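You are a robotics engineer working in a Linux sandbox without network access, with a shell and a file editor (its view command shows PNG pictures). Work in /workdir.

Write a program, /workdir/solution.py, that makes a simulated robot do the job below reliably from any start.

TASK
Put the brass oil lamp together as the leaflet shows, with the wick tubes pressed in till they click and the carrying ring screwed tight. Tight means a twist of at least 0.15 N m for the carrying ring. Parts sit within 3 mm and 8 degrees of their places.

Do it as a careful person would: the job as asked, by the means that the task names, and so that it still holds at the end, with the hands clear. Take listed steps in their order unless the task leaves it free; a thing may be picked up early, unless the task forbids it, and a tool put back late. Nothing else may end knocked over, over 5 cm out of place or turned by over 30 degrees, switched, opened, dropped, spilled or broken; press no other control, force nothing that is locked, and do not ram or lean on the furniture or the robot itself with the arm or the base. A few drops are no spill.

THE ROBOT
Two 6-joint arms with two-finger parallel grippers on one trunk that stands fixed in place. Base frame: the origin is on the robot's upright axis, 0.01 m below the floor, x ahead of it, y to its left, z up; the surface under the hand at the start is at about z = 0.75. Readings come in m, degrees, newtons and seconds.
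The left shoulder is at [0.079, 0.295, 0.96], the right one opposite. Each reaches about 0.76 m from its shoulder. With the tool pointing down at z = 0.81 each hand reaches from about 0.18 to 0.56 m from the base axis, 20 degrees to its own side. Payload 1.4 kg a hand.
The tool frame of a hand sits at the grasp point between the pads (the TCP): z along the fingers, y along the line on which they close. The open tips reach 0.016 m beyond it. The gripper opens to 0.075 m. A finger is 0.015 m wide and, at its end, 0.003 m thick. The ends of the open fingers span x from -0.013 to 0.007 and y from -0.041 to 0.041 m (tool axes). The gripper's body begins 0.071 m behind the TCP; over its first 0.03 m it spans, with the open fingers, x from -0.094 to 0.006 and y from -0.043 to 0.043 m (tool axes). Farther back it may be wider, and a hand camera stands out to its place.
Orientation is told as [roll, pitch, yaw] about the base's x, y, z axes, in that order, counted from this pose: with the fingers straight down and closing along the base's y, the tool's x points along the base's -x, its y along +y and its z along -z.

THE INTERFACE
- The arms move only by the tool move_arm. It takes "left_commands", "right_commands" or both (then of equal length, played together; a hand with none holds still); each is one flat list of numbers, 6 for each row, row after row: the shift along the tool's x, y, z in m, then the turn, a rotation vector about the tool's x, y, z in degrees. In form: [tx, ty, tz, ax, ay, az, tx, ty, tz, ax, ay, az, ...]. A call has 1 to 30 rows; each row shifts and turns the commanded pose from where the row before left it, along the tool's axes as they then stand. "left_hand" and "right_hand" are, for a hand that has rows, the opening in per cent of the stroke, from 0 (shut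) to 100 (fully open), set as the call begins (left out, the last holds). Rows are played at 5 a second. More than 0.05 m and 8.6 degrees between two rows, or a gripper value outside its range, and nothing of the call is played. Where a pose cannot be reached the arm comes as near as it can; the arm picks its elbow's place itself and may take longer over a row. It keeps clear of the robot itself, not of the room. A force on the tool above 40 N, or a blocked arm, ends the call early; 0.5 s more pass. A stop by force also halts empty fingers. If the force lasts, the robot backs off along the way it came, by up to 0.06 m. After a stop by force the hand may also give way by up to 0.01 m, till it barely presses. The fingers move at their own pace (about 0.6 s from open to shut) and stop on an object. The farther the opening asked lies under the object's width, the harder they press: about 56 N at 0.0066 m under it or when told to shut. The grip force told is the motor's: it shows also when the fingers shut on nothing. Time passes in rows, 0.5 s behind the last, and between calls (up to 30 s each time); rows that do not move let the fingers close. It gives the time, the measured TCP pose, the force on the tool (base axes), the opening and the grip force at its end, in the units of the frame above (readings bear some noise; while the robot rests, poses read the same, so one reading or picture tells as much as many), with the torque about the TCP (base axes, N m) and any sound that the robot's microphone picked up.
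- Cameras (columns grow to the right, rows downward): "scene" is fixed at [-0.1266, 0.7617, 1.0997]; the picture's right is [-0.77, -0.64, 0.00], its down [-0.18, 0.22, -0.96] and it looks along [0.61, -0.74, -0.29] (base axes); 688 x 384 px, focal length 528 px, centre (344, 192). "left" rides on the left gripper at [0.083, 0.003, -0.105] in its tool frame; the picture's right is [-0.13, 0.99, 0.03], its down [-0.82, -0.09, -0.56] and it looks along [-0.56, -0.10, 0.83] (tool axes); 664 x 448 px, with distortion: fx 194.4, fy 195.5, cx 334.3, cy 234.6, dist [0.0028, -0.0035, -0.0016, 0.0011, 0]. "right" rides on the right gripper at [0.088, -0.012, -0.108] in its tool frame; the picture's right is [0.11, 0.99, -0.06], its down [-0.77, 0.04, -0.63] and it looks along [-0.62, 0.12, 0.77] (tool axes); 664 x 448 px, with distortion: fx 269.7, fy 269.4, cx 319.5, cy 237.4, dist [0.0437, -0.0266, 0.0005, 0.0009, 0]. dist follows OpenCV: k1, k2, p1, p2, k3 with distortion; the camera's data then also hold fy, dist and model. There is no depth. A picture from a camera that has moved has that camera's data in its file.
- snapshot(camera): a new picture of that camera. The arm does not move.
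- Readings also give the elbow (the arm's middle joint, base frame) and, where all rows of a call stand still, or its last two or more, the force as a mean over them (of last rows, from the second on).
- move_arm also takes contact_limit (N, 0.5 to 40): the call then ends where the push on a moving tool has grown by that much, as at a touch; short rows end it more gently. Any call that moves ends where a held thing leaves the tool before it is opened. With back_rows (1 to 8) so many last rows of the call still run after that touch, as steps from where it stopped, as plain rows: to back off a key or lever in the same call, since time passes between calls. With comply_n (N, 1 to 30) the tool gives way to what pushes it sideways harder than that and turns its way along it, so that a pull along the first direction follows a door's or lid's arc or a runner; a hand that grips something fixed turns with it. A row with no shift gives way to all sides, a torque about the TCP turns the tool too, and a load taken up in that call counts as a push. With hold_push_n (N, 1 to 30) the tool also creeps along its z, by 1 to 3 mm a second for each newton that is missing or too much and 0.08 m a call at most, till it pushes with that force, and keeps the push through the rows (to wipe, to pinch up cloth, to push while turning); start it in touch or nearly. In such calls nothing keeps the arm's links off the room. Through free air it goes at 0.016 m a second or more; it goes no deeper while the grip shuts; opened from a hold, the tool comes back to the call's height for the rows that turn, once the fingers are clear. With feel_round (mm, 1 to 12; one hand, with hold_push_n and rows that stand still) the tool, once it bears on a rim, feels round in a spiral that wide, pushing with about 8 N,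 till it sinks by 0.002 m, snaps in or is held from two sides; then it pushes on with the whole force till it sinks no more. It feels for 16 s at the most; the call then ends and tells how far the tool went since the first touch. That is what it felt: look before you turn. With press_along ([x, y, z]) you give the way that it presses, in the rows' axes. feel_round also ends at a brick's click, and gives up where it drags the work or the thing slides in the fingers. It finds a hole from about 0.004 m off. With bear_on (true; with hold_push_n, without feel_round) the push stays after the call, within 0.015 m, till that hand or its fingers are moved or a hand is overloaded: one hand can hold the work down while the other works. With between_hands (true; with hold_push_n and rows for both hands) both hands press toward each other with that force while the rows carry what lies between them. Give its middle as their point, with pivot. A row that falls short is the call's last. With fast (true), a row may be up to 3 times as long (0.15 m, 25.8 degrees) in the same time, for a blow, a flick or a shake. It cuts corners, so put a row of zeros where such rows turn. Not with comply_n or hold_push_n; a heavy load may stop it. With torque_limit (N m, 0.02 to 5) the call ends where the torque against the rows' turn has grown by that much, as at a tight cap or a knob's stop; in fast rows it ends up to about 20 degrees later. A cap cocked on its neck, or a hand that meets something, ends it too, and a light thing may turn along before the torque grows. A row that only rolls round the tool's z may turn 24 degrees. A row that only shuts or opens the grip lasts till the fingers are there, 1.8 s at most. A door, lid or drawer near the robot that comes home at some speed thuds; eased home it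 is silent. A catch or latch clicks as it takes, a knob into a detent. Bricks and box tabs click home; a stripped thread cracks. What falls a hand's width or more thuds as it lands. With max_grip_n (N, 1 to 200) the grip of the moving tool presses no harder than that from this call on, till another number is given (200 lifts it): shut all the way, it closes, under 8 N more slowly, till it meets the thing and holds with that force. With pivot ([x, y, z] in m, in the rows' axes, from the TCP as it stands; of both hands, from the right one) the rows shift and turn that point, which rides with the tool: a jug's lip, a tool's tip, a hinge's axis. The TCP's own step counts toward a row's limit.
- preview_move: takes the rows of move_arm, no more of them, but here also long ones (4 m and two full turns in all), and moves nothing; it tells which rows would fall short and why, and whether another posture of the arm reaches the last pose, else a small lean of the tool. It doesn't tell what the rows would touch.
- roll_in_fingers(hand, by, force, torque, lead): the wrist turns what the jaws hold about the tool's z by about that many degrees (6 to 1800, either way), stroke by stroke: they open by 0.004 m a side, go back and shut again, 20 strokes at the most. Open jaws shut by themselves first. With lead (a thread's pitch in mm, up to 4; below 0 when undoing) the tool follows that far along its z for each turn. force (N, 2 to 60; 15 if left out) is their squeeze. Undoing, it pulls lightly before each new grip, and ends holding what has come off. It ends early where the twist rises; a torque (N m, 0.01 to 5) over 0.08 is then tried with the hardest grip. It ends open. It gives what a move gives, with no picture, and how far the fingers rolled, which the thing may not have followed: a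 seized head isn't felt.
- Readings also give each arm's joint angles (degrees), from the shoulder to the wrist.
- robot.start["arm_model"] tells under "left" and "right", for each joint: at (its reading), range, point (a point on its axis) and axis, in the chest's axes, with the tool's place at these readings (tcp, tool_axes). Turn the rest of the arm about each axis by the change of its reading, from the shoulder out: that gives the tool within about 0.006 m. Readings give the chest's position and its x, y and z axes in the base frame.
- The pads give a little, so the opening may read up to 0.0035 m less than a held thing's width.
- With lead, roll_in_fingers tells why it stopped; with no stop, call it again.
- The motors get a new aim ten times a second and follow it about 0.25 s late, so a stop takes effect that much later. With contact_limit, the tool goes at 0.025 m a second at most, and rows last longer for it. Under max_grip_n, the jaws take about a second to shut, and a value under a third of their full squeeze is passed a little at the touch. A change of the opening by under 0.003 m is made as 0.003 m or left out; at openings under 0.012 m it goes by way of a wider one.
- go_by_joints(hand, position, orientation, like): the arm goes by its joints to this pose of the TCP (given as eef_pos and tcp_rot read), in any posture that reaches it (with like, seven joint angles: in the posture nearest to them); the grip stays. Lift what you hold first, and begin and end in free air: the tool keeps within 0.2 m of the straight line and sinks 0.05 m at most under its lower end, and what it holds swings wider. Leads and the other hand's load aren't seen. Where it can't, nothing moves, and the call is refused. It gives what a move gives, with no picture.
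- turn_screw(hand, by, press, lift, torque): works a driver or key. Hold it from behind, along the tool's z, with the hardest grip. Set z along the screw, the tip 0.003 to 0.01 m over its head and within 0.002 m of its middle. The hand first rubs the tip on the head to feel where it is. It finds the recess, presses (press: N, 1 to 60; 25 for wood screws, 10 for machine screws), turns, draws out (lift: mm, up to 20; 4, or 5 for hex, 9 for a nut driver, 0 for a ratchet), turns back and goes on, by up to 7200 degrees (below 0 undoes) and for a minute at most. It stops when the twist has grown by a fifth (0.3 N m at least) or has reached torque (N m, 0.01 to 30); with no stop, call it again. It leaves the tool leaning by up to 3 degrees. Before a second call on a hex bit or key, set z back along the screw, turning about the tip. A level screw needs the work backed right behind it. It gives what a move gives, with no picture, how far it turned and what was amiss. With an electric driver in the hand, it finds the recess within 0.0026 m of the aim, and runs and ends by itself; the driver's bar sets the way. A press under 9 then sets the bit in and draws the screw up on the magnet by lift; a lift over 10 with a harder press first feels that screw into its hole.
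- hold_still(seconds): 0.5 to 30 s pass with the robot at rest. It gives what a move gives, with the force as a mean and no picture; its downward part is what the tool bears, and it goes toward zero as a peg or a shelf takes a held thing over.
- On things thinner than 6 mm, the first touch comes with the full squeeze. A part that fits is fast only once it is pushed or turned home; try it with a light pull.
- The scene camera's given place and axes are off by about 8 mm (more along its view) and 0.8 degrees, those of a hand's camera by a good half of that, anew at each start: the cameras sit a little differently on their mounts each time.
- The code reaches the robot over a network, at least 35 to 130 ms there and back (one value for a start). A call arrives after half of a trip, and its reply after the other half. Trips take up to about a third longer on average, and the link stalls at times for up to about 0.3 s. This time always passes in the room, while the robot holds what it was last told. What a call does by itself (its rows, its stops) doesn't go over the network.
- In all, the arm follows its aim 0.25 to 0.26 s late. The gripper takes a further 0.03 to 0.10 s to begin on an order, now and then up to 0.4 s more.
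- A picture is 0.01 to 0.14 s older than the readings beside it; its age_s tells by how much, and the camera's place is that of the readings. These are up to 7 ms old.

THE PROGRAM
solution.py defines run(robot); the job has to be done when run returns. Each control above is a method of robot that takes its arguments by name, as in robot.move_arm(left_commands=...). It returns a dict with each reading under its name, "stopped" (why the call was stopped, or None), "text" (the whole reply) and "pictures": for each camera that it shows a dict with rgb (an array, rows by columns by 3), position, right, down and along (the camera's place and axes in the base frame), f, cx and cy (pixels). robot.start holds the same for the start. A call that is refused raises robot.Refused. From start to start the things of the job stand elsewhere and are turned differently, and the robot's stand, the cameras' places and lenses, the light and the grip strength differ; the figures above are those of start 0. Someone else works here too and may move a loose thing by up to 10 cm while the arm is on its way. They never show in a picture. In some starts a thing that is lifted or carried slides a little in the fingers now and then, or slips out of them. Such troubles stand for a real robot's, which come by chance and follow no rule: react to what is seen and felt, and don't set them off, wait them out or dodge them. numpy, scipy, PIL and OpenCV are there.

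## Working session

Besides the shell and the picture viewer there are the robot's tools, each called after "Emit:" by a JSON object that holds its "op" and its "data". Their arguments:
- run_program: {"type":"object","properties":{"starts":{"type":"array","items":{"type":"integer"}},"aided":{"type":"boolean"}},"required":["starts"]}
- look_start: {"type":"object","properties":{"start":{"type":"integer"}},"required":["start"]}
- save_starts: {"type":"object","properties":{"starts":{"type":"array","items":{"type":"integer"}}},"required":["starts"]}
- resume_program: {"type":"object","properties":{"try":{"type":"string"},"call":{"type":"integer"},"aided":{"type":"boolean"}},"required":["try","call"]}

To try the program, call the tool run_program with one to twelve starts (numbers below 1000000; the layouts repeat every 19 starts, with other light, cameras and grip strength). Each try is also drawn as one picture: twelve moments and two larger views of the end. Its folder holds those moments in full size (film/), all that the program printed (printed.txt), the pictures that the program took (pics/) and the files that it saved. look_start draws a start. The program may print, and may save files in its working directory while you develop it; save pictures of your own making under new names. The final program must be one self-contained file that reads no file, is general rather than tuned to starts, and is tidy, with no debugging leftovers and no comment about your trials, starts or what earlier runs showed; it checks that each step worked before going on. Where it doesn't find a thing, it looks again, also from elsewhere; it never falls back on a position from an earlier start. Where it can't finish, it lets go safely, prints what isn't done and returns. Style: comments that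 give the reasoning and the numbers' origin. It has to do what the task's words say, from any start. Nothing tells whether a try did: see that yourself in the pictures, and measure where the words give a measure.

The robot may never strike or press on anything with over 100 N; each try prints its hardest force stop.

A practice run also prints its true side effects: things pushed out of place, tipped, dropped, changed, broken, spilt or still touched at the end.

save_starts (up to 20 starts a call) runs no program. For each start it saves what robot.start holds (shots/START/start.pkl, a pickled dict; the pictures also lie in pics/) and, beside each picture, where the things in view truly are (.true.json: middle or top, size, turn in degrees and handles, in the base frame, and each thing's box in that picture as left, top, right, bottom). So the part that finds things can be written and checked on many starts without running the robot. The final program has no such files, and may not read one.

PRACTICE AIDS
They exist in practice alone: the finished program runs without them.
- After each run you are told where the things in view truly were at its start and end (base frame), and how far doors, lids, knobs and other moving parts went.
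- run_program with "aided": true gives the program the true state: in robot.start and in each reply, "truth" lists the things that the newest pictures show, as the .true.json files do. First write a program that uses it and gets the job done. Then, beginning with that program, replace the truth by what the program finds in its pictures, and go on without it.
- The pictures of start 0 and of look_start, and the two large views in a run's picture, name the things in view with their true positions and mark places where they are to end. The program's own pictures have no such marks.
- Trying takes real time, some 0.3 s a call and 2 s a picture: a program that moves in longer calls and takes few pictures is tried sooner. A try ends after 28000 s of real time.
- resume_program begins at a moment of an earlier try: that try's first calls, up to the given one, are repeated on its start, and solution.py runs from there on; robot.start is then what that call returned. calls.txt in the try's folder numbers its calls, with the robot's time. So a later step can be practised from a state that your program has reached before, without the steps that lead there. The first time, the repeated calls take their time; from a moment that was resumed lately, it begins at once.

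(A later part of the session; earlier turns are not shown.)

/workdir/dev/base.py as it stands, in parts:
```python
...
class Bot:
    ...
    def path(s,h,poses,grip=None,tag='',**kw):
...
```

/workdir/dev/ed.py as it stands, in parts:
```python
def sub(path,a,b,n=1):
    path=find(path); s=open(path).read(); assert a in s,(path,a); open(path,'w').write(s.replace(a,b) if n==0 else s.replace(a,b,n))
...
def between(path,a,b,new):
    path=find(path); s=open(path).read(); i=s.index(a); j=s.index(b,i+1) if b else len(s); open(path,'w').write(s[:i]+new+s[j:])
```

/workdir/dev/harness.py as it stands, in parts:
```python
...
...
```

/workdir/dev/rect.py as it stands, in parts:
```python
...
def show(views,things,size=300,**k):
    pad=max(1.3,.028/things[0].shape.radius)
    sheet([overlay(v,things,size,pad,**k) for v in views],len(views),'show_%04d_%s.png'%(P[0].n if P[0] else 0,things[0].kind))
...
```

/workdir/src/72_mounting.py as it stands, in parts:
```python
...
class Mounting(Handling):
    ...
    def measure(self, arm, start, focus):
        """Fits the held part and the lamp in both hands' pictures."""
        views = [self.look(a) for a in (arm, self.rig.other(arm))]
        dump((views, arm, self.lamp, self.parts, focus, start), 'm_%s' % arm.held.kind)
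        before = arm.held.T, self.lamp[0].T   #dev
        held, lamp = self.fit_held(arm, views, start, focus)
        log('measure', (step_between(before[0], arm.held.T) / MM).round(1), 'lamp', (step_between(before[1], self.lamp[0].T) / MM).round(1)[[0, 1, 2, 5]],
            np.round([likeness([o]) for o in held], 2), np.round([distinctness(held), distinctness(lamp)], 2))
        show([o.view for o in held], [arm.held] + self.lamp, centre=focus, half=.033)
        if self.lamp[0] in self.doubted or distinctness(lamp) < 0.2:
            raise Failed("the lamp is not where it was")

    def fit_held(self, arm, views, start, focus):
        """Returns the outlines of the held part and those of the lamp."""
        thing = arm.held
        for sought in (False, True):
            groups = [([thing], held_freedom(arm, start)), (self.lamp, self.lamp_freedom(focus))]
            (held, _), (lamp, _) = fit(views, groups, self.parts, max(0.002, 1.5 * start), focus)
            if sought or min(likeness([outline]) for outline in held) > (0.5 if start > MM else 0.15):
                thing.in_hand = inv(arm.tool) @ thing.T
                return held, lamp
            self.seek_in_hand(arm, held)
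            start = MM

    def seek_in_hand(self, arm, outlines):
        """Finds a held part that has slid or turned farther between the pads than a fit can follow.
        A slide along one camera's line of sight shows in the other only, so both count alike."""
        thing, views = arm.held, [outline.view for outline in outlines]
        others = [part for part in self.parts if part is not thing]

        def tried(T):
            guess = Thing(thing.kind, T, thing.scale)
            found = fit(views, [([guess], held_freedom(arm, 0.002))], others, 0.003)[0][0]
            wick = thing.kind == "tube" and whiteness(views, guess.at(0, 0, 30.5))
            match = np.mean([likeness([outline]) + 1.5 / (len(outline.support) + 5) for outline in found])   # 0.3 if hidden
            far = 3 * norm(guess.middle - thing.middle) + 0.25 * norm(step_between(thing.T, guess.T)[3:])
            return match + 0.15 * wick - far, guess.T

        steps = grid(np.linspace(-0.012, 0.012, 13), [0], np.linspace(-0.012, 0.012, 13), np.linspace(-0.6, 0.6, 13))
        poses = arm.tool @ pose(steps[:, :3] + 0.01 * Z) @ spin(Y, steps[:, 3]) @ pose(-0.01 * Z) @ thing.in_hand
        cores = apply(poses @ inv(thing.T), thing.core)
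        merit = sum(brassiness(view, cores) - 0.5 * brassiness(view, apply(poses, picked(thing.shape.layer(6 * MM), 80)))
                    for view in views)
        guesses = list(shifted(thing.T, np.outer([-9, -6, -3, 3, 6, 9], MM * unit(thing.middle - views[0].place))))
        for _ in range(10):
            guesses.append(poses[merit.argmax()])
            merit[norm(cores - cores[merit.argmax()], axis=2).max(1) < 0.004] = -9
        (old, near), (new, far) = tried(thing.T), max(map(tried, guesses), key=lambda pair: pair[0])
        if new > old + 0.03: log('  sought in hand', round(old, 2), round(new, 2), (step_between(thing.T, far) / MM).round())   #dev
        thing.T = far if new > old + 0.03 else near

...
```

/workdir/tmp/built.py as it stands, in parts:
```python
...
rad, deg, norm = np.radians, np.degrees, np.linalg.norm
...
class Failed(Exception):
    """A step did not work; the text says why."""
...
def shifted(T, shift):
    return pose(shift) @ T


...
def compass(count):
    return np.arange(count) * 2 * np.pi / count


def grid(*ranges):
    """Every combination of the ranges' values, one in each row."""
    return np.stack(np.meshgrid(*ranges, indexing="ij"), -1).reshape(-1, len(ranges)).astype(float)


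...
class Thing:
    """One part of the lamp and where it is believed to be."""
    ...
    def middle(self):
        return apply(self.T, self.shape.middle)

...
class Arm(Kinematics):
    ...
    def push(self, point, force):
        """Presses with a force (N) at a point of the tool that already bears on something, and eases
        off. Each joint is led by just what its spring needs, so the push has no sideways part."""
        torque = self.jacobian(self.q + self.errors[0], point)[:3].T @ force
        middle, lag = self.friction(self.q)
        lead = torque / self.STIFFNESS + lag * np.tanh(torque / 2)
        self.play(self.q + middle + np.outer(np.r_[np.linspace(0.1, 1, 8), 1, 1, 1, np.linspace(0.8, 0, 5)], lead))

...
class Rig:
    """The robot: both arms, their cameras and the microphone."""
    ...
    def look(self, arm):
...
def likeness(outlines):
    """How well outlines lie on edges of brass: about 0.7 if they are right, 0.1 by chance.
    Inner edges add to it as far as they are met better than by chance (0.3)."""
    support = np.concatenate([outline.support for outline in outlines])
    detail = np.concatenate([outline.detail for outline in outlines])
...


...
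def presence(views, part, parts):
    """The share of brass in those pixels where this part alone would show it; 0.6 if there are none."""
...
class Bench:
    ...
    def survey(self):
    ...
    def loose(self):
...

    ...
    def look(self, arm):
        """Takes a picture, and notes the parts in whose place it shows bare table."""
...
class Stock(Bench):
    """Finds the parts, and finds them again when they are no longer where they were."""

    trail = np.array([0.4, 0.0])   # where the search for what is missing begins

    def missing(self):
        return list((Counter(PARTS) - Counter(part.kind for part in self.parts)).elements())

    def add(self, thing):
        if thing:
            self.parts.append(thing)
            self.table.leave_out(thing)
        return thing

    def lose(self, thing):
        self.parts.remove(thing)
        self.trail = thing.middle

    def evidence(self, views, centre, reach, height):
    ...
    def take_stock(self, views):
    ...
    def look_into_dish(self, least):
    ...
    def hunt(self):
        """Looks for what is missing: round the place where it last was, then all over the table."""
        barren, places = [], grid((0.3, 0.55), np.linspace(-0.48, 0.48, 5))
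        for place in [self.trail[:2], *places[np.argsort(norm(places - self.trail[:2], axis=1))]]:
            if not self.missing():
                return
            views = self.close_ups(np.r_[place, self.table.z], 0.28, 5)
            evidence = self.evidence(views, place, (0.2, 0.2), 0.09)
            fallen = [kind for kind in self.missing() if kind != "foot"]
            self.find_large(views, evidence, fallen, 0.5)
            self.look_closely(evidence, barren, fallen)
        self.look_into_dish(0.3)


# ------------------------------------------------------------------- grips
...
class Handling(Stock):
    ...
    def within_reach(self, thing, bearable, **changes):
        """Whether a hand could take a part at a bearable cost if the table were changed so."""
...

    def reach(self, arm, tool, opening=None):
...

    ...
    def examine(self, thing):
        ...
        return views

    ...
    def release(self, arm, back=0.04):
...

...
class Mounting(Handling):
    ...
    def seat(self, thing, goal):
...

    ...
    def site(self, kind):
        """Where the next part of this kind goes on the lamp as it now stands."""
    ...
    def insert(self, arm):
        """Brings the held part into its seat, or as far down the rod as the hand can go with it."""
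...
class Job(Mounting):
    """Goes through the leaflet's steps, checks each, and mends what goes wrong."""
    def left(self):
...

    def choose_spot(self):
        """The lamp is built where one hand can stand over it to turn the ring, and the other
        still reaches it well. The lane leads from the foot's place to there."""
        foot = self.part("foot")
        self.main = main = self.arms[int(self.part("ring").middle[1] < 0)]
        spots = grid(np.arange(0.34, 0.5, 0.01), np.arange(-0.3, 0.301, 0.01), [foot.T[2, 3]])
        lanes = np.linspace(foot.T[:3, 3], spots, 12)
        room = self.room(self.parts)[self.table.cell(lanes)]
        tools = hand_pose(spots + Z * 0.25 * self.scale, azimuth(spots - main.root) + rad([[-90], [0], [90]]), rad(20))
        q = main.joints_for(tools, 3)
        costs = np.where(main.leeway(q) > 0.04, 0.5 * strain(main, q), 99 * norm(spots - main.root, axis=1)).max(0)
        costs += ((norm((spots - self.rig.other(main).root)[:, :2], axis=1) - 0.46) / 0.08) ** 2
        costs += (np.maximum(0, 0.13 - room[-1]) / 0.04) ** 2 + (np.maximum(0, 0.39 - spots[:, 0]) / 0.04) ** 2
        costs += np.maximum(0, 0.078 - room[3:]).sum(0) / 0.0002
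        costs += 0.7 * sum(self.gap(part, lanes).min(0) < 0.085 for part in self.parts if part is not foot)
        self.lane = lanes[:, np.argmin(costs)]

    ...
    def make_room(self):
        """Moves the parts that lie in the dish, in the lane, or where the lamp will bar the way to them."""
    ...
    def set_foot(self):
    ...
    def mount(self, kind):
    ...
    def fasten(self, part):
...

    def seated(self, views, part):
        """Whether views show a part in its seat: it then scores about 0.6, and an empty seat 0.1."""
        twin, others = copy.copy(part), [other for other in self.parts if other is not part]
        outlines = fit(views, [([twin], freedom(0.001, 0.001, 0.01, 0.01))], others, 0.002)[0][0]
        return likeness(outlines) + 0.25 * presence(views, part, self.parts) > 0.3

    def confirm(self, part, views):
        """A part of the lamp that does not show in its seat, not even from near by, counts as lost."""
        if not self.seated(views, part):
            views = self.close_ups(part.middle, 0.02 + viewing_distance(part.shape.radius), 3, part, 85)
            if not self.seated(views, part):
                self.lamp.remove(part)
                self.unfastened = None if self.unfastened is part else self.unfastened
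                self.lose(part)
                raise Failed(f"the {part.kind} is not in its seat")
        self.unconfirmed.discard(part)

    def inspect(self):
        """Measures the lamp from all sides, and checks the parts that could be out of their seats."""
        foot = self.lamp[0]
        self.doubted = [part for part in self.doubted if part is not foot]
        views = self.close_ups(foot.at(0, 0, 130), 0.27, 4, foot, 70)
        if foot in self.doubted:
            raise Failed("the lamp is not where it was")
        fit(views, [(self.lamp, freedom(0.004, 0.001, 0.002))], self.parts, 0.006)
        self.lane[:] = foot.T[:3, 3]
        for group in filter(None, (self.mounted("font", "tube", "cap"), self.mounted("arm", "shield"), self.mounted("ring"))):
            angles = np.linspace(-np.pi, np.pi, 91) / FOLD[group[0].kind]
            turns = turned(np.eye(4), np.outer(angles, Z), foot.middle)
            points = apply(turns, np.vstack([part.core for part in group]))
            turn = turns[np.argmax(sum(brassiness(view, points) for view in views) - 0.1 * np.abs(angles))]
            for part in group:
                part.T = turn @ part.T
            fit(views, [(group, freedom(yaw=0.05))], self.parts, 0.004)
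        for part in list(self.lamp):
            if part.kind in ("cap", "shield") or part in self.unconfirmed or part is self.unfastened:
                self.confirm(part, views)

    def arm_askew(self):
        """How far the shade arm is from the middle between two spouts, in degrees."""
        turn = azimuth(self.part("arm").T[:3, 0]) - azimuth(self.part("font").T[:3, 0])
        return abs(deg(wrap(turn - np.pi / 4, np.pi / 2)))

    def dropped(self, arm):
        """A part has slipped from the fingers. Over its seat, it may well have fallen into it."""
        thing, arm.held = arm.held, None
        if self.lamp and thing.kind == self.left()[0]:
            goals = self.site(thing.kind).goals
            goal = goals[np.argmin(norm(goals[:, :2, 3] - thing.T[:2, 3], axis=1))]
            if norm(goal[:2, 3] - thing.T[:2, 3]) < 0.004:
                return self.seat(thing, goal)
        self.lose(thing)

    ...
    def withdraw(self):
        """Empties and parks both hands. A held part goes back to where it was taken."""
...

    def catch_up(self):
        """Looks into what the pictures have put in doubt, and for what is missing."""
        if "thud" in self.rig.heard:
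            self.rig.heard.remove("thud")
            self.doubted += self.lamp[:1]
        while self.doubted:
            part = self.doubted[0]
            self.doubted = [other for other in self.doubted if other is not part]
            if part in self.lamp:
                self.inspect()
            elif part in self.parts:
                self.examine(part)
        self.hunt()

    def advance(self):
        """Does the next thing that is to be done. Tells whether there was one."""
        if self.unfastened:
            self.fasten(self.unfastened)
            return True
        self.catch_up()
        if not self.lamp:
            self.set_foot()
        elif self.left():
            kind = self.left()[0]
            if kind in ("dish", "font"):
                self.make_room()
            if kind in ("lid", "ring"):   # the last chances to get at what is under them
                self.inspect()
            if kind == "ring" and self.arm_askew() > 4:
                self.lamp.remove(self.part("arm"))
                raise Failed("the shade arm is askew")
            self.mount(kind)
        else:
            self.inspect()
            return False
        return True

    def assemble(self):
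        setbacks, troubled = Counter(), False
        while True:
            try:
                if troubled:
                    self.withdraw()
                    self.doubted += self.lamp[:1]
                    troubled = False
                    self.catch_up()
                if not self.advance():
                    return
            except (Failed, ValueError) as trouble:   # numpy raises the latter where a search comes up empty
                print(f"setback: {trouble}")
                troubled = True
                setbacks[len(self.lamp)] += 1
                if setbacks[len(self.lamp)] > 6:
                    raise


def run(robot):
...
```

```bash
cd /workdir && cat src/70_handling.py && cat dev/full.py dev/build.py
```

```text
# ---------------------------------------------------------------- handling

class Handling(Stock):
    """Takes parts up and sets them down."""

    def space_at(self, arm, thing, **changes):
        """An arm's room for taking a part."""
        space = self.space(arm, other=PARK, **changes)
        space.floor = min(thing.lowest, self.table.z + 0.003)
        return space

    def plan(self, thing, site, fine=False):
        grips = [best_grip(thing, site, self.space_at(arm, thing), self.space(arm, [thing], other=PARK), fine)
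                 for arm in ([site.arm] if site.arm else self.arms)
                 if norm(thing.middle[:2] - arm.root[:2]) < 0.74 + thing.shape.radius]
        grip = min(filter(None, grips), key=lambda grip: grip.cost, default=None)
        log('plan', thing.kind, thing.middle.round(3), round(deg(np.arccos(.99999 * thing.T[2, 2]))), grip and (grip.arm.name, round(float(grip.cost), 2), grip.hold.spot, round(deg(np.arctan2(-grip.tool[2, 0], -grip.tool[2, 2]))), site.goals[grip.goal][:3, 3].round(3), round(deg(np.arccos(.99999 * site.goals[grip.goal][2, 2])))))
        return grip

    def within_reach(self, thing, bearable, **changes):
        """Whether a hand could take a part at a bearable cost if the table were changed so."""
        return any(picking(self.space_at(arm, thing, **changes), thing, hold, *grips_on(thing, hold)).min(initial=99) < bearable
                   for hold in HOLDS[thing.kind] if hold.cost < bearable for arm in self.arms)

    def reach(self, arm, tool, opening=None):
        self.travel(arm, arm.joints_for(tool), opening)

    def in_dish(self, thing):
        return thing.kind == "cap" and thing.lowest > self.table.z + 0.001 and any(
            part.kind == "dish" and norm((part.middle - thing.middle)[:2]) < 0.05 for part in self.parts)

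    def refit(self, thing, views):
        """Corrects a loose part's pose. If the last view does not bear it out, it is sought anew."""
        if self.in_dish(thing):
            return
        before = thing.middle   #dev
        lying = abs(thing.T[2, 2]) < 0.997
        play = freedom(0.003, 0.002, 0.05 if lying else 0.005, 0.08 * (lying or thing.kind in FOLD))
        outlines = fit(views, [([thing], play)], self.parts)[0][0]
        log('refit', thing.kind, ((thing.middle - before) / MM).round(1), np.round([likeness([o]) for o in outlines], 2))
        show(views, [thing])
        if likeness(outlines) < 0.25 or len(outlines[-1].support) > 15 and likeness(outlines[-1:]) < 0.15:
            self.lose(thing)
            raise Failed(f"the {thing.kind} is no longer where it was")

    def examine(self, thing):
        views = self.close_ups(thing.middle, viewing_distance(thing.shape.radius), 2, thing)
        self.refit(thing, views)
        return views

    def arrive(self, arm, tool, depth):
        """Brings the open fingers round something, to within a millimetre or two."""
        aside = apply(inv(tool), arm.tool[:3, 3])
        if norm(aside[1]) > 0.003:   # in line first, lest a finger land on it
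            arm.glide(tool @ pose(aside * (1, 0, 1)))
        for bearable in (2.2, 2.6, 3, 4):
            arm.glide(tool)
            if norm(arm.tool[:3, 3] - tool[:3, 3]) > 0.012:
                break
            arm.trim(Z * depth, apply(tool, Z * depth), 1.3 * MM, 1.3 * MM, 4)
            miss = apply(arm.tool, Z * depth) - apply(tool, Z * depth)
            log('  arrived', (miss / MM).round(1), (aside / MM).round(1))
            if norm(miss) < bearable * MM:
                return
            arm.glide(tool @ pose(-0.025 * Z))
        raise Failed("the fingers do not get to their place")

    def take(self, thing, grip, views):
        arm, hold = grip.arm, grip.hold
        self.park(self.rig.other(arm))
        self.reach(arm, thing.T @ grip.tool @ pose(-0.04 * Z), opening_for(hold))
        view = self.look(arm)
        if self.part("foot") in self.doubted:
            raise Failed("the foot is not where it was")
        self.refit(thing, views + [view])
        self.arrive(arm, thing.T @ grip.tool, hold.depth * MM)
        arm.close(hold.squeeze)
        log('  closed', arm.opening, (step_between(thing.T @ grip.tool, arm.tool) / MM).round(1))
        if abs(arm.opening / MM - hold.width * thing.scale) > min(4, 0.7 * hold.width):
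            if thing.kind != "foot":
                self.lose(thing)
            raise Failed(f"the fingers missed the {thing.kind}")
        thing.in_hand, thing.home, arm.held = squeezed(thing, hold, inv(thing.T) @ arm.tool), thing.T, thing
        if thing.kind == "shield" and thing.T[2, 2] > 0.95:
            self.draw_out(arm, thing)
        if thing.kind != "foot":
            self.lift(arm, thing.home[2, 3] + 0.04 - thing.T[2, 3])
        thing.lifted = arm.q

    def draw_out(self, arm, shield):
        """Draws a shield just out of its rack. The rack is light and may bind on the tang, which
        then does not show; it is put down again, and the fingers ease off for a moment."""
        start = arm.tool
        for _ in range(4):
            arm.glide(shifted(start, 0.02 * Z))
            tang = brassiness(self.look(arm), [shield.at(0, 0, z) for z in range(-2, 4)])
            log('  tang', tang)
            if tang > 0.35:
                return
            arm.glide(start)
            arm.follow([arm.q], 2, opening=0.012)
            arm.close(arm.squeeze)
            start = arm.tool
            shield.in_hand = inv(start) @ shield.home
        raise Failed("the shield sticks in its rack")

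    def lift(self, arm, height):
        """Goes up; at the end of its reach the arm has to draw in as well, and high up to lean."""
        inward = -heading(azimuth(arm.tool[:3, 3] - arm.root))
        goals = [nudged(arm.tool, height * np.r_[Z + share * inward, lean * np.cross(Z, inward)])
                 for share, lean in ((0, 0), (0.3, 0), (0.8, 0), (0, 3), (0, 6))]
        goal = next((goal for goal in goals if arm.line(goal) is not None), goals[0])
        arm.glide(goal)
        if arm.held:
            arm.weigh(goal)

    def release(self, arm, back=0.04):
        arm.held = None
        arm.follow([arm.q], 1, opening=arm.opening + LET_GO)
        goals = [arm.tool @ pose(-back * Z) @ spin(Y, lean) for lean in (0, -0.1, 0.1, -0.25, 0.25)]
        arm.glide(next((goal for goal in goals if arm.line(goal) is not None), goals[0]), rest=0)

    def room(self, without):
        """For each cell of the table, how far it is from anything that stands there, or from the edge."""
        free = (self.table.heights == 0) & (self.table.margin > 0)
        for part in self.parts:
            if part not in without:
                free[self.table.cell(part.surface)] = False
        return ndimage.distance_transform_edt(free) * self.table.CELL

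    def handy(self, thing, site=None):
        """Poses on free table from which an arm can well take a part on to its site: at a middling
        distance, and turned to the arm as it will be there; or else lying with its top away from it."""
        rests = rad([rest for rest in RESTS[thing.kind] if rest or thing.kind != "shield"])
        T = spin(X, rests * np.sign(thing.T[2, 1] + 0.1)) @ pose(-thing.shape.middle)
        if thing.kind not in FOLD:
            T = T @ spin(Z, np.sign(thing.T[2, 1] + 0.1) * np.pi / 2 - azimuth(thing.T[2]))
        T[:, 2, 3] += self.table.z - apply(T, thing.shape.corners)[..., 2].min(1)
        spots = grid(np.arange(0.25, 0.6, 0.025), np.arange(-0.55, 0.56, 0.025), [0], compass(24))
        goals = (pose(spots[:, :3]) @ spin(Z, spots[:, 3]) @ T[:, None]).reshape(-1, 4, 4)
        outline = apply(goals, picked(thinned(thing.shape.surface, 0.012), 40))
        lane = cKDTree(self.lane[:, :2]).query(self.table.spots)[0].reshape(self.table.heights.shape)
        room = np.minimum(self.room([thing]), lane - 0.09)[self.table.cell(outline)].min(1)
        goals, room = goals[room > 0.015], room[room > 0.015]
        spots, lying, costs = apply(goals, thing.shape.middle), goals[:, 2, 2] < 0.9, []
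        for arm in self.arms:
            line, askew = (spots - arm.root)[:, :2], 0
            if site and thing.kind in FOLD:
                goal = site.goals[np.argmin(site.costs)]
                wanted = azimuth(goal[:3, 0]) - azimuth(goal[:3, 3] - arm.root)
                askew = wrap(azimuth(goals[:, :3, 0]) - azimuth(line) - wanted, 2 * np.pi / FOLD[thing.kind])
            askew = np.where(lying, wrap(azimuth(goals[:, :3, 2]) - azimuth(line)), askew)
            costs.append(((norm(line, axis=1) - np.where(lying, 0.33, 0.42)) / 0.07) ** 2 + (askew / 0.8) ** 2)
        crowded = (np.maximum(0, 0.05 - room) / 0.02) ** 2 + (np.maximum(0, 0.33 - spots[:, 0]) / 0.05) ** 2
        way = norm(spots - thing.middle, axis=1)
        return Site(goals, np.min(costs, 0) + crowded + way / 0.25 + 2 * (way < 0.04) + 5 * (T[0, 2, 2] - goals[:, 2, 2]), 0)

    def set_down(self, arm, goal):
        thing = arm.held
        above = shifted(goal, 0.02 * Z) @ inv(thing.in_hand)
        self.reach(arm, above)
        arm.weigh(above)
        arm.glide(shifted(above, -0.0215 * Z), 0.006)
        thing.T = shifted(goal, (thing.middle - apply(goal, thing.shape.middle)) * (1, 1, 0))
        self.release(arm)

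    def slide(self, arm, goal):
        """The foot weighs more than a hand may bear, so it stays on the table. Friction leaves it
        short of the hand's aim; the second stroke aims as much beyond the goal."""
        foot = arm.held
        tool = goal @ inv(foot.in_hand)
        arm.glide(tool, 0.006)
        log('  slid', (step_between(goal, foot.T) / MM).round(), arm.force)
        arm.glide(shifted(tool, (tool - arm.tool)[:3, 3] * (1, 1, 0)), 0.006)
        log('  slid', (step_between(goal, foot.T) / MM).round(), arm.force)
        foot.T = shifted(goal, (arm.tool - tool)[:3, 3] * (1, 1, 0))
        self.release(arm)

    def move(self, thing, site, views):
        """Puts a part elsewhere on the table."""
        grip = self.plan(thing, site) or self.plan(thing, site, fine=True)
        if not grip:
            self.unblock(thing)
            raise Failed(f"there is no way to get hold of the {thing.kind}")
        self.take(thing, grip, views)
        (self.slide if thing.kind == "foot" else self.set_down)(grip.arm, site.goals[grip.goal])

    def unblock(self, thing):
        """Moves a neighbour that bars the way to a part; else pushes the part itself, and seeks it anew."""
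        others = [part for part in self.loose() if part is not thing and part.kind != "foot"]
        for other in sorted(others, key=lambda part: norm(part.middle - thing.middle))[:4]:
            if self.within_reach(thing, 15, without=[other]) and self.within_reach(other, 7) and not self.within_reach(thing, 15):
                views = self.examine(other)
                return self.move(other, self.handy(other), views)
        if thing.kind != "foot":
            with contextlib.suppress(Failed):
                self.nudge(thing)
            self.lose(thing)

    def nudge(self, thing):
        """Pushes a part some way toward free table with the closed fingertips."""
        way, tips = 0.035, 0.014 * Z
        toward, lean, push = grid(compass(16), rad([0, 20, 40]), compass(16) + np.random.rand()).T
        surface, push = thing.surface, heading(push)
        middle = surface[np.argmin(norm(surface - thing.middle, axis=1))] if thing.kind == "arm" else thing.middle
        middle = np.r_[middle[:2], max(middle[2] - 0.002, self.table.z + 0.005)]
        behind = (middle - surface) @ push.T * (np.abs((surface - middle) @ cross(push, Z).T) < 0.012)
        tools = hand_pose(middle - push * (behind.max(0)[:, None] + 0.012), toward, lean) @ pose(-tips)
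        room = self.room([thing])[self.table.cell(picked(surface, 40) + way * push[:, None])]
        costs = 3 * norm(middle + way * push - (0.4, 0, middle[2]), axis=1) - 20 * np.minimum(room, 0.03).mean(1)
        ends = shifted(tools, (way + 0.008) * push)
        totals = []
        for arm in self.arms:
            above = shifted(tools, 0.04 * Z)
            total = comfort(self.space(arm, other=PARK), tools, 10 * costs, 0.002, above, above, 400)
            totals.append(comfort(self.space(arm, [thing], other=PARK), ends, total, 0.002, tools, shifted(ends, 0.04 * Z), 200))
        k, n = np.unravel_index(np.argmin(totals), np.shape(totals))
        log('nudge', np.min(totals), push[n], deg(lean[n]))
        if np.isfinite(totals[k][n]):
            self.park(self.arms[1 - k])
            self.reach(self.arms[k], shifted(tools[n], 0.04 * Z), 0.002)
            for tool in (tools[n], ends[n], shifted(ends[n], 0.04 * Z - 0.01 * push[n])):
                self.arms[k].glide(tool, 0.006)

    def fetch(self, kind, site):
        """Takes up a part of this kind with a grip that suits the site, if need be after laying it
        better. Returns the arm that holds it."""
        things = [part for part in self.loose() if part.kind == kind]
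        if not things:
            raise Failed(f"no {kind} is to be found")
        grips = [self.plan(thing, site) for thing in things] if len(things) > 1 else [None]
        thing = things[np.argmin([grip.cost if grip else np.inf for grip in grips])]
        for bearable in (7, 12, np.inf, np.inf):
            views = self.examine(thing)
            grip = self.plan(thing, site)
            if grip and grip.cost < bearable:
                self.take(thing, grip, views)
                return grip.arm
            self.move(thing, self.handy(thing, site), views)
        raise Failed(f"there is no way to bring the {kind} to its place")
import sys; sys.path.insert(0,'/workdir/dev')
from rect import *
@guarded
def run(robot):
    gate(); sol.run(begin(robot)); log('END',J[0].left())
"""Concatenates src/*.py into one file without the development calls."""
import ast, glob, sys, re
def strip(text):
    lines=text.split('\n'); drop=set()
    for n in ast.walk(ast.parse(text)):
        if isinstance(n,ast.Expr) and isinstance(n.value,ast.Call) and isinstance(n.value.func,ast.Name) and n.value.func.id in('log','show','dump','checkpoint'):
            drop|=set(range(n.lineno-1,n.end_lineno))
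    return '\n'.join(l for k,l in enumerate(lines) if k not in drop and not l.endswith('#dev'))
text='\n\n\n'.join(strip(open(f).read()).strip('\n') for f in sorted(glob.glob('/workdir/src/*.py')))+'\n'
text=text.replace('"""\n\n\nimport','"""\nimport')
tree=ast.parse(text)
for f in ast.walk(tree):
    if isinstance(f,ast.FunctionDef):
        st={n.id for n in ast.walk(f) if isinstance(n,ast.Name) and isinstance(n.ctx,ast.Store)}|{a.arg for a in f.args.args}
        ld={n.id for n in ast.walk(f) if isinstance(n,ast.Name) and isinstance(n.ctx,ast.Load)}
        un=st-ld-{'_','self'}
        if un: print('unused in',f.name,un)
        if len(re.findall(r'\b'+f.name+r'\b',text))==1 and f.name not in('run','__init__'): print('unused function',f.name)
for n in set(re.findall(r'\b[A-Z][A-Z_]{2,}\b',text)):
    if len(re.findall(r'\b'+n+r'\b',text))==1 and not re.search(r'cv2\.'+n,text): print('unused constant',n)
for k,l in enumerate(text.split('\n')):
    if len(l)>128: print('long',k+1,len(l))
out=sys.argv[1] if len(sys.argv)>1 else '/workdir/tmp/built.py'
open(out,'w').write(text); print(out,text.count('\n'),'lines')
```

```bash
cd /workdir && cat dev/ed.py && grep -n "def presence" -A22 src/*.py | cut -d- -f3- | head -40; head -30 src/10_geometry.py; grep -n "TCP" src/*.py; python dev/build.py
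```

```text
def sub(path,a,b,n=1):
    path=find(path); s=open(path).read(); assert a in s,(path,a); open(path,'w').write(s.replace(a,b) if n==0 else s.replace(a,b,n))
def find(p):
    import glob
    return glob.glob(f'/workdir/src/{p}_*.py')[0] if isinstance(p,int) else p
def between(path,a,b,new):
    path=find(path); s=open(path).read(); i=s.index(a); j=s.index(b,i+1) if b else len(s); open(path,'w').write(s[:i]+new+s[j:])
src/55_search.py:133:def presence(views, part, parts):
    """The share of brass in those pixels where this part alone would show it; 0.6 if there are none."""
    brass, area = 0.6 * 20, 20
    for view in views:
        own = ndimage.binary_erosion(view.shadow([(part.shape, part.T)]))
        own &= ~view.shadow([(p.shape, p.T) for p in parts if p is not part], 2) & ~view.own_hand(3)
        brass, area = brass + view.colour[own, 3].sum() / 255, area + own.sum()
    return brass / area


def whiteness(views, point):
    """How clearly (0 to 1) a point shows as a wick does: twice as bright as the table, and not yellow."""
    colours = np.array([sample(v.rgb, v.project([point]))[0] / v.arm.table_colour for v in views])
    _, g, b = np.log(colours + 0.05).T
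    return np.mean(np.sort(np.clip(np.minimum(b - 0.15, 0.3 - g + b) / 0.2, 0, 1))[len(views) // 3:])


def rated(guesses, views, others, tilt):
    """Fits the guesses, which may tilt by about so much. Returns pairs of merit and guess, the best first."""
    pairs = []
    for guess in guesses:
        play = freedom(0.003, 0.003, tilt, 0.2, 0.03 * (guess.kind == "foot"))
        merit = likeness(fit(views, [([guess], play)], others, 0.005)[0][0]) - 0.35 * tilt   # freedom flatters a fit
import contextlib
import copy
import functools
import itertools
import re
from collections import Counter, namedtuple

import cv2
import numpy as np
from scipy import ndimage, sparse
from scipy.spatial import ConvexHull, cKDTree
from scipy.spatial.transform import Rotation

rad, deg, norm = np.radians, np.degrees, np.linalg.norm
X, Y, Z = np.eye(3)
MM = 0.001


class Failed(Exception):
    """A step did not work; the text says why."""


# ---------------------------------------------------------------- geometry
# A pose is a 4 by 4 matrix. Most helpers also take whole arrays of them.

def unit(v):
    return np.asarray(v, float) / np.maximum(norm(v, axis=-1, keepdims=True), 1e-12)


def cross(a, b):
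src/65_grips.py:5:# A place to hold a part by: its middle and width (mm), the kind of faces, how far beyond the TCP it
unused in measure {'held'}
unused constant TCP
long 1695 129
long 2161 130
long 2185 129
/workdir/tmp/built.py 2683 lines
```

```bash
cd /workdir/dev && sed -n '1695p;2161p;2185p' ../tmp/built.py && cat > /tmp/e1.py <<'EOF'
from ed import *
sub(72,"if new > old + 0.03: log","if new > old + 0.07: log")
sub(72,"far if new > old + 0.03 else near","far if new > old + 0.07 else near")
sub(72,"        held, lamp = self.fit_held(arm, views, start, focus)\n","        lamp = self.fit_held(arm, views, start, focus)\n        held = self.held_outlines   #dev\n")
sub(72,'''"""Returns the outlines of the held part and those of the lamp."""''','''"""Returns the outlines of the lamp."""''')
sub(72,"                return held, lamp\n","                self.held_outlines = held   #dev\n                return lamp\n")
sub(72,"        show([o.view for o in held], [arm.held] + self.lamp, centre=focus, half=.033)\n","        show([o.view for o in held], [arm.held] + self.lamp, centre=focus, half=.033)\n        del self.held_outlines   #dev\n")
sub(75,'''            self.release(arm)
            self.confirm(thing, [self.look(arm) for arm in self.arms])
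''','''            self.release(arm)
            if self.seated([self.look(arm) for arm in self.arms], thing) > 0.3:
                self.unconfirmed.remove(thing)
            else:   # it, or what bears it, may have turned as the fingers let go
                self.inspect()
''')
sub(75,'''"""Whether views show a part in its seat: it then scores about 0.6, and an empty seat 0.1."""''','''"""How well views show a part in its seat: about 0.6 if it is there, and 0.1 if the seat is empty."""''')
sub(75,"return likeness(outlines) + 0.25 * presence(views, part, self.parts) > 0.3","return likeness(outlines) + 0.25 * presence(views, part, self.parts)")
sub(75,'''        if not self.seated(views, part):
            views''','''        if self.seated(views, part) < 0.3:
            views''')
sub(75,'''            if not self.seated(views, part):''','''            if self.seated(views, part) < 0.3:''')
sub(75,'''        """Measures the lamp from all sides, and checks the parts that could be out of their seats."""''','''        """Measures the lamp from all sides and checks the parts that could be out of their seats. Returns the views."""''')
sub(75,'''                self.confirm(part, views)

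''','''                self.confirm(part, views)
        return views

    def look_into_seats(self, kind, views):
        """A part that has been given up for lost may be in a seat after all."""
        goals = self.site(kind).goals
        for goal in goals[np.unique(goals[:, :3, 3].round(3), axis=0, return_index=True)[1]]:
            guess = Thing(kind, goal, self.scale)
            if self.seated(views, guess) > 0.42:
                self.parts.append(guess)
                return self.seat(guess, goal)

''')
between(75,"    def catch_up(self):","    def assemble(self):",'''    def catch_up(self):
        """Looks into what the pictures have put in doubt, and for what is missing."""
        if "thud" in self.rig.heard:
            self.rig.heard.remove("thud")
            self.doubted += self.lamp[:1]
        while self.doubted:
            part = self.doubted[0]
            self.doubted = [other for other in self.doubted if other is not part]
            if part in self.lamp:
                views = self.inspect()
                if self.due() in self.missing() and not self.unfastened:
                    self.look_into_seats(self.due(), views)
            elif part in self.parts:
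                self.examine(part)
        # What a whole search has not turned up is sought again only when the work cannot go on without it.
        if self.vain_hunts < (1 if any(part.kind == self.due() for part in self.loose()) else 3):
            self.hunt()

    def advance(self):
        """Does the next thing that is to be done. Tells whether there was one."""
        if not self.unfastened:
            self.catch_up()
        kind = self.due()
        if self.unfastened:
            self.fasten(self.unfastened)
        elif kind == "foot":
            self.set_foot()
        elif kind:
            if kind in ("dish", "font"):
                self.make_room()
            if kind in ("lid", "ring"):   # the last chances to get at what is under them
                self.inspect()
            if kind == "ring" and self.arm_askew() > 5:   # of the 8 degrees allowed, 3 are left for the measure's error
                self.lamp.remove(self.part("arm"))
                raise Failed("the shade arm is askew")
            self.mount(kind)
        else:
            self.inspect()
            return False
        if not self.unfastened: checkpoint(self, '%02d' % len(self.lamp))   #dev
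        return True

''')
sub(75,'''    def choose_spot(self):''','''    def due(self):
        return next(iter(self.left()), None)

    def choose_spot(self):''')
sub(75,"if self.lamp and thing.kind == self.left()[0]:","if self.lamp and thing.kind == self.due():")
sub(75,'''self.arms[int(self.part("ring").middle[1] < 0)]''','''self.arms[int(self.part("foot" if "ring" in self.missing() else "ring").middle[1] < 0)]''')
between(75,"def run(robot):",None,'''def run(robot):
    job = Job(Rig(robot))
    try:
        job.take_stock(job.survey())
        checkpoint(job, 'stock')
        job.assemble()
        print("the lamp is put together" if job.arm_askew() < 8 else "not done: the shade arm has ended up askew")
    except (Failed, ValueError) as trouble:
        steps = [f"fastening the {job.unfastened.kind}"] if job.unfastened else []
        print(f"given up, since {trouble}; not done: {', '.join(steps + job.left())}")
    with contextlib.suppress(Failed, ValueError):
        job.withdraw()
''')
sub(62,'''    trail = np.array([0.4, 0.0])   # where the search for what is missing begins
''','''    trail = np.array([0.4, 0.0])   # where the search for what is missing begins
    vain_hunts = 0
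''')
sub(62,"        self.trail = thing.middle\n","        self.trail, self.vain_hunts = thing.middle, 0\n")
sub(62,"        self.look_into_dish(0.3)\n","        self.look_into_dish(0.3)\n        self.vain_hunts += bool(self.missing())\n")
EOF
python /tmp/e1.py 2>&1 || PYTHONPATH=. python /tmp/e1.py; cd ..; cat src/40_arm.py
```

```text
        toward, lean, roll, far = grid(compass(18), rad([-15, 0, 15, 30, 45, 60]), rad([-100, -50, 0, 50, 100]), (1, 1.2, 1.5)).T
            if self.within_reach(thing, 15, without=[other]) and self.within_reach(other, 7) and not self.within_reach(thing, 15):
            totals.append(comfort(self.space(arm, [thing], other=PARK), ends, total, 0.002, tools, shifted(ends, 0.04 * Z), 200))
Traceback (most recent call last):
  File "/tmp/e1.py", line 1, in <module>
    from ed import *
ModuleNotFoundError: No module named 'ed'
# ------------------------------------------------------------------ motion

class Arm(Kinematics):
    """One arm and its hand. Poses are true ones, joint angles are as read.

    A joint is a soft spring with dry friction: it slides only while its aim leads it by
    more than its lag, and sticks otherwise. So joints that are to move get that lead,
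    and the others are aimed at where they stand, which leaves them still."""

    STIFFNESS = np.array([80, 80, 80, 10, 10, 10.0])                 # N m / rad
    LAG = np.array([.0075, .005, 0, .011, .0135, .0133])             # rad, unloaded
    LAG_BY_LOAD = np.array([0, .00235, .00325, .006, .010, 0])       # rad / N m
    SAG_BY_LOAD = np.array([0, -.0007, 0, 0, -.014, 0])              # rad / N m
    # Steps finer than a stick-slip jump are made by taps of one row. A tap moves a joint
    # by TAP_GAIN of what it has beyond the lag and TAP_FLOOR.
    TAP_FLOOR = np.array([.010, .016, .012, .011, .007, .006])
    TAP_GAIN = np.array([.4, .75, 1.0, .42, .4, .4])

    def __init__(self, name, rig):
        super().__init__(name, rig.robot.start)
        self.rig = rig
        self.slack = np.zeros(6)
        self.tap_floor = np.array([self.TAP_FLOOR] * 2)
        self.aim = self.held = self.squeeze = None
        self.read(rig.robot.start)

    def read(self, reply):
        self.q = self.read_joints(reply)
        self.opening = reply[self.name + "_opening"]
        self.force = np.array(reply[self.name + "_ft_force"])
        self.twist = reply[self.name + "_torque"][2]
        if self.held:
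            self.held.T = self.tool @ self.held.in_hand

    @property
    def tool(self):
        return self.true_pose(self.q, self.slack)

    def friction(self, q):
        """The middle of each joint's sticking band (as a lead of the aim), and its half width."""
        torque, load = self.gravity(q), self.held.mass * self.load_per_kg(q) if self.held else 0
        return self.SAG_BY_LOAD * torque - load / self.STIFFNESS, self.LAG + self.LAG_BY_LOAD * np.abs(torque + load)

    def load_per_kg(self, q):
        return -9.81 * self.jacobian(q, apply(self.held.in_hand, self.held.shape.middle))[2]

    def weigh(self, goal):
        """Corrects the held part's mass by how far the joints have sagged from where they were sent."""
        sag = self.load_per_kg(self.q) / self.STIFFNESS
        self.held.mass += sag @ (self.q - self.joints_for(goal)) / (sag @ sag + (0.003 / (0.3 * self.held.mass)) ** 2)

    def anchor(self):
        """Rows add up and their roundings with them; this sets the aim anew, to where the arm is."""
        aim = self.forward(self.q + self.friction(self.q)[0])
        angles = Rotation.from_matrix(aim[:3, :3] @ DOWN).as_euler("xyz", degrees=True)
        try:
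            self.rig.call("go_by_joints", hand=self.name, position=aim[:3, 3].tolist(), orientation=angles.tolist())
            self.aim = aim
        except Failed:   # the old aim holds; after a stop, that is the measured pose
            self.aim = self.forward(self.q) if self.aim is None else self.aim

    def play(self, aims, opening=None, **options):
        """Aims the joints at these angles, one row each. Tells whether a torque limit cut it short."""
        if self.aim is None:
            self.anchor()
        rows = []
        for q in aims:
            start, end = self.aim, self.forward(np.clip(q, self.low + 0.005, self.high - 0.005))
            step = step_between(start, end)
            count = int(max(norm(step[:3]) / 0.049, norm(step[3:]) / rad(8.5))) + 1
            for k in range(count):
                row = inv(self.aim) @ nudged(start, step * (k + 1) / count)
                rows.append(np.r_[row[:3, 3].round(4), deg(rotvec(row[:3, :3])).round(2)])
                self.aim = self.aim @ pose(rows[-1][:3], rot(rad(rows[-1][3:])))
        if opening is not None:
            options[self.name + "_hand"] = float(np.clip(100 * opening / STROKE, 0, 100))
        aim, self.aim = self.aim, None   # unknown, unless all rows are played
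        for part in np.array_split(rows, -(-len(rows) // 30)):
            reply = self.rig.call("move_arm", **{self.name + "_commands": part.ravel().tolist()}, **options)
            if reply["stopped"] or "out of reach" in reply["text"]:
                why = reply["stopped"] or "out of reach"
                if "torque grew" in why:
                    return True
                raise Failed(f"the {self.name} arm was stopped: {why}")
        self.aim = aim
        if self.held and self.opening < 0.0008:
            raise Failed(f"the {self.held.kind} has slipped from the fingers")
        return False

    def follow(self, path, rest=1, **options):
        """Takes the joints along a path, one row for each of its points."""
        path = np.vstack([self.q, path])
        moves = np.ptp(path, axis=0) > 0.003   # less than that is under the least jump
        way, aims = np.zeros(6), []
        for before, q in zip(path, path[1:]):
            way = np.where(np.abs(q - before) > 1e-5, np.sign(q - before), way) * moves
            self.slack = np.clip(self.slack + (q - before) * moves / self.errors[3], -1, 1)
            middle, lag = self.friction(q)
            aims.append(np.where(moves, q, self.q) + middle + way * lag)
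        return self.play(aims + aims[-1:] * rest, **options)

    def close(self, squeeze, opening=0.0):
        """Closes the fingers, and waits till they stand."""
        self.squeeze = squeeze
        for _ in range(5):
            before = self.opening
            self.follow([self.q], 2, opening=opening, max_grip_n=squeeze)
            if before - self.opening < MM:
                return

    def sweep(self, start, goal):
        """The path that is straight in the joints, in rows of 0.045 m and 8 degrees at most."""
        marks = [self.forward(start + (goal - start) * t) for t in np.linspace(0, 1, 5)]
        steps = np.array([step_between(a, b) for a, b in zip(marks, marks[1:])])
        count = int(4 * max(norm(steps[:, :3], axis=1).max() / 0.045, norm(steps[:, 3:], axis=1).max() / rad(8))) + 1
        shares = np.cumsum(np.r_[0.5, np.ones(count - 1), 0.5, 0.2])
        return start + np.outer(shares / shares[-1], goal - start)

    def line(self, goal, pace=0.012):
        """The joints' path for a straight move at about pace (m a row); None if out of reach."""
        start = self.true_pose(self.q)
        step = step_between(start, goal)
        count = int(max(norm(step[:3]), 0.2 * norm(step[3:])) / pace) + 2
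        path = self.joints_for(nudged(start, np.outer(1 - np.linspace(1, 0, count + 1)[1:] ** 1.4, step)))
        return path if self.leeway(path).min() > rad(1) else None

    def glide(self, goal, pace=0.012, **options):
        path = self.line(goal, pace)
        if path is None:
            raise Failed(f"a straight move is out of the {self.name} arm's reach")
        return self.follow(path, **options)

    def tap(self, steps):
        """Moves joints by a few thousandths of a radian, and learns how hard to tap them."""
        before, way = self.q, np.sign(steps)
        middle, lag = self.friction(before)
        at = (np.int32(way > 0), np.arange(6))
        wide = np.abs(steps) > 0.014
        rest = before + middle + wide * (steps + way * lag)
        extra = np.abs(steps) / self.TAP_GAIN
        self.play([before + middle, np.where(wide, rest, rest + way * (lag + self.tap_floor[at] + extra)), rest])
        moved = (self.q - before) * way
        lesson = np.where(moved < 4e-4, np.minimum(extra, 0.004), 0.35 * (extra - moved / self.TAP_GAIN))
        self.tap_floor[at] = np.clip(self.tap_floor[at] + lesson * np.abs(way) * ~wide,
                                     self.TAP_FLOOR - 0.02, self.TAP_FLOOR + 0.03)
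        self.slack = np.clip(self.slack + way * np.maximum(moved, 0) / self.errors[3], -1, 1)

    def push(self, point, force):
        """Presses with a force (N) at a point of the tool that already bears on something, and eases
        off. Each joint is led by just what its spring needs, so the push has no sideways part."""
        torque = self.jacobian(self.q + self.errors[0], point)[:3].T @ force
        middle, lag = self.friction(self.q)
        lead = torque / self.STIFFNESS + lag * np.tanh(torque / 2)
        self.play(self.q + middle + np.outer(np.r_[np.linspace(0.1, 1, 8), 1, 1, 1, np.linspace(0.8, 0, 5)], lead))

    def trim(self, point, goal, across, along=0.0015, tries=10):
        """Brings a point of the tool to a goal, within a level and an upright tolerance.

        The wrist's joints have the shortest levers and do what they can, the shoulder
        the rest. Tells whether it got there."""
        self.tap_floor += 0.5 * (self.TAP_FLOOR - self.tap_floor)   # the lessons hold nearby only
        weight = np.array([1, 1, (across / along) ** 2])
        for attempt in range(tries + 1):
            miss = goal - apply(self.tool, point)
            if norm(miss[:2]) <= across and abs(miss[2]) <= along:
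                return True
            J = self.jacobian(self.q + self.errors[0], point)[:3]
            for joints in ((0, 0, 0, 1, 1, 0), (0, 1, 0, 1, 1, 0)):
                A = J * joints
                steps = np.linalg.solve(A.T * weight @ A + 0.02 ** 2 * np.eye(6), A.T * weight @ miss)
                if weight @ (miss - J @ steps) ** 2 < (0.8 * across) ** 2:
                    break
            steps[np.abs(steps) * norm(J, axis=0) < 0.5 * min(across, along)] = 0
            if attempt == tries or not steps.any():
                return False
            self.tap(steps * min(1, 0.06 / np.abs(steps).max()))


class Rig:
    """The robot: both arms, their cameras and the microphone."""

    def __init__(self, robot):
        self.robot = robot
        self.arms = [Arm(name, self) for name in ("left", "right")]
        self.landmarks = None
        self.heard = set()

    def call(self, control, **arguments):
        try:
            reply = getattr(self.robot, control)(**arguments)
        except self.robot.Refused as refusal:
            raise Failed(f"{control} was refused: {refusal}") from refusal
        for arm in self.arms:
            arm.read(reply)
        self.heard.update(re.findall("[a-z]+", str(reply.get("heard") or "")))
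        return reply

    def other(self, arm):
        return self.arms[arm is self.arms[0]]

    def look(self, arm):
        picture = self.robot.snapshot(camera=arm.name)["pictures"][arm.name]
        view = View(picture, arm, arm.q, arm.slack, arm.opening)
        if self.landmarks:
            other = self.other(arm)
            view.hiders = hand_solids(other.tool, other.opening) + [(CAMERA, other.tool), (STAND, np.eye(4))]
            self.landmarks.locate(view)
            view.classify()
        return view
```

```bash
cd /workdir/dev && cat > /tmp/e2.py <<'EOF'
from ed import *
sub(10,"import contextlib\n",'''"""Puts the brass oil lamp together.

The arms' readings are off by millimetres and degrees, while the rod has 0.4 mm of play in
the parts. So joints and hand cameras are first calibrated against the room's own features,
and the parts are found by fitting their outlines to pictures from several sides. The foot
is slid to where both hands reach it. One hand brings each part, the other watches from the
side, and both pictures steer it in. The tubes are pressed till the click is heard, and the
ring is turned till its twist is felt. Every part is checked in its seat; one that is moved,
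missed or dropped is sought and taken again.

Lengths are in metres and angles in radians, unless a comment says otherwise.
"""
import contextlib
''')
sub(60,'''        toward, lean, roll, far = grid(compass(18), rad([-15, 0, 15, 30, 45, 60]), rad([-100, -50, 0, 50, 100]), (1, 1.2, 1.5)).T
''','''        toward, lean, roll, far = grid(compass(18), rad(range(-15, 61, 15)), rad(range(-100, 101, 50)), (1, 1.2, 1.5)).T
''')
sub(70,'''        for other in sorted(others, key=lambda part: norm(part.middle - thing.middle))[:4]:
            if self.within_reach(thing, 15, without=[other]) and self.within_reach(other, 7) and not self.within_reach(thing, 15):
''','''        others.sort(key=lambda part: norm(part.middle - thing.middle))
        for other in [] if self.within_reach(thing, 15) else others[:4]:
            if self.within_reach(thing, 15, without=[other]) and self.within_reach(other, 7):
''')
sub(70,'''        ends = shifted(tools, (way + 0.008) * push)
        totals = []
        for arm in self.arms:
            above = shifted(tools, 0.04 * Z)
''','''        ends, totals = shifted(tools, (way + 0.008) * push), []
        above, away = shifted(tools, 0.04 * Z), shifted(ends, 0.04 * Z - 0.01 * push)
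        for arm in self.arms:
''')
sub(70,"tools, shifted(ends, 0.04 * Z), 200))","tools, away, 200))")
sub(70,'''            self.reach(self.arms[k], shifted(tools[n], 0.04 * Z), 0.002)
            for tool in (tools[n], ends[n], shifted(ends[n], 0.04 * Z - 0.01 * push[n])):''','''            self.reach(self.arms[k], above[n], 0.002)
            for tool in (tools[n], ends[n], away[n]):''')
EOF
PYTHONPATH=. python /tmp/e2.py; cd ..; python dev/build.py; python -m pyflakes tmp/built.py 2>&1 | head; grep -n "def shifted" -A6 src/10_geometry.py; grep -n "def grid" -A4 src/10_geometry.py
python dev/build.py /workdir/solution.py; python -c "
import sys; sys.path.insert(0,'/workdir'); import solution; print('ok')"; df -h /workdir | tail -1; free -m
```

```text
unused constant TCP
/workdir/tmp/built.py 2717 lines
python3.13: No module named pyflakes
81:def shifted(T, shift):
82-    return pose(shift) @ T
83-
84-
85-def nudged(T, step):
86-    """T after a shift step[:3] and a turn step[3:] about its own origin."""
87-    return pose(T[..., :3, 3] + step[..., :3], rot(step[..., 3:]) @ T[..., :3, :3])
121:def grid(*ranges):
122-    """Every combination of the ranges' values, one in each row."""
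123-    return np.stack(np.meshgrid(*ranges, indexing="ij"), -1).reshape(-1, len(ranges)).astype(float)
unused constant TCP
/workdir/solution.py 2717 lines
ok
/dev/vda        252G   26G   56G  32% /
               total        used        free      shared  buff/cache   available
Mem:            3984         424        3423          13         399        3560
Swap:              0           0           0
```

```bash
cd /workdir && head -16 solution.py && wc -l solution.py && grep -nE "\b(log|show|dump|checkpoint)\(" solution.py | grep -v "np.log" | head; ls runs | tail -3
```

```text
"""Puts the brass oil lamp together.

The arms' readings are off by millimetres and degrees, while the rod has 0.4 mm of play in
the parts. So joints and hand cameras are first calibrated against the room's own features,
and the parts are found by fitting their outlines to pictures from several sides. The foot
is slid to where both hands reach it. One hand brings each part, the other watches from the
side, and both pictures steer it in. The tubes are pressed till the click is heard, and the
ring is turned till its twist is felt. Every part is checked in its seat; one that is moved,
missed or dropped is sought and taken again.

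Lengths are in metres and angles in radians, unless a comment says otherwise.
"""
import contextlib
import copy
import functools
import itertools
2717 solution.py
039_start2
039_start7
039_start9
```

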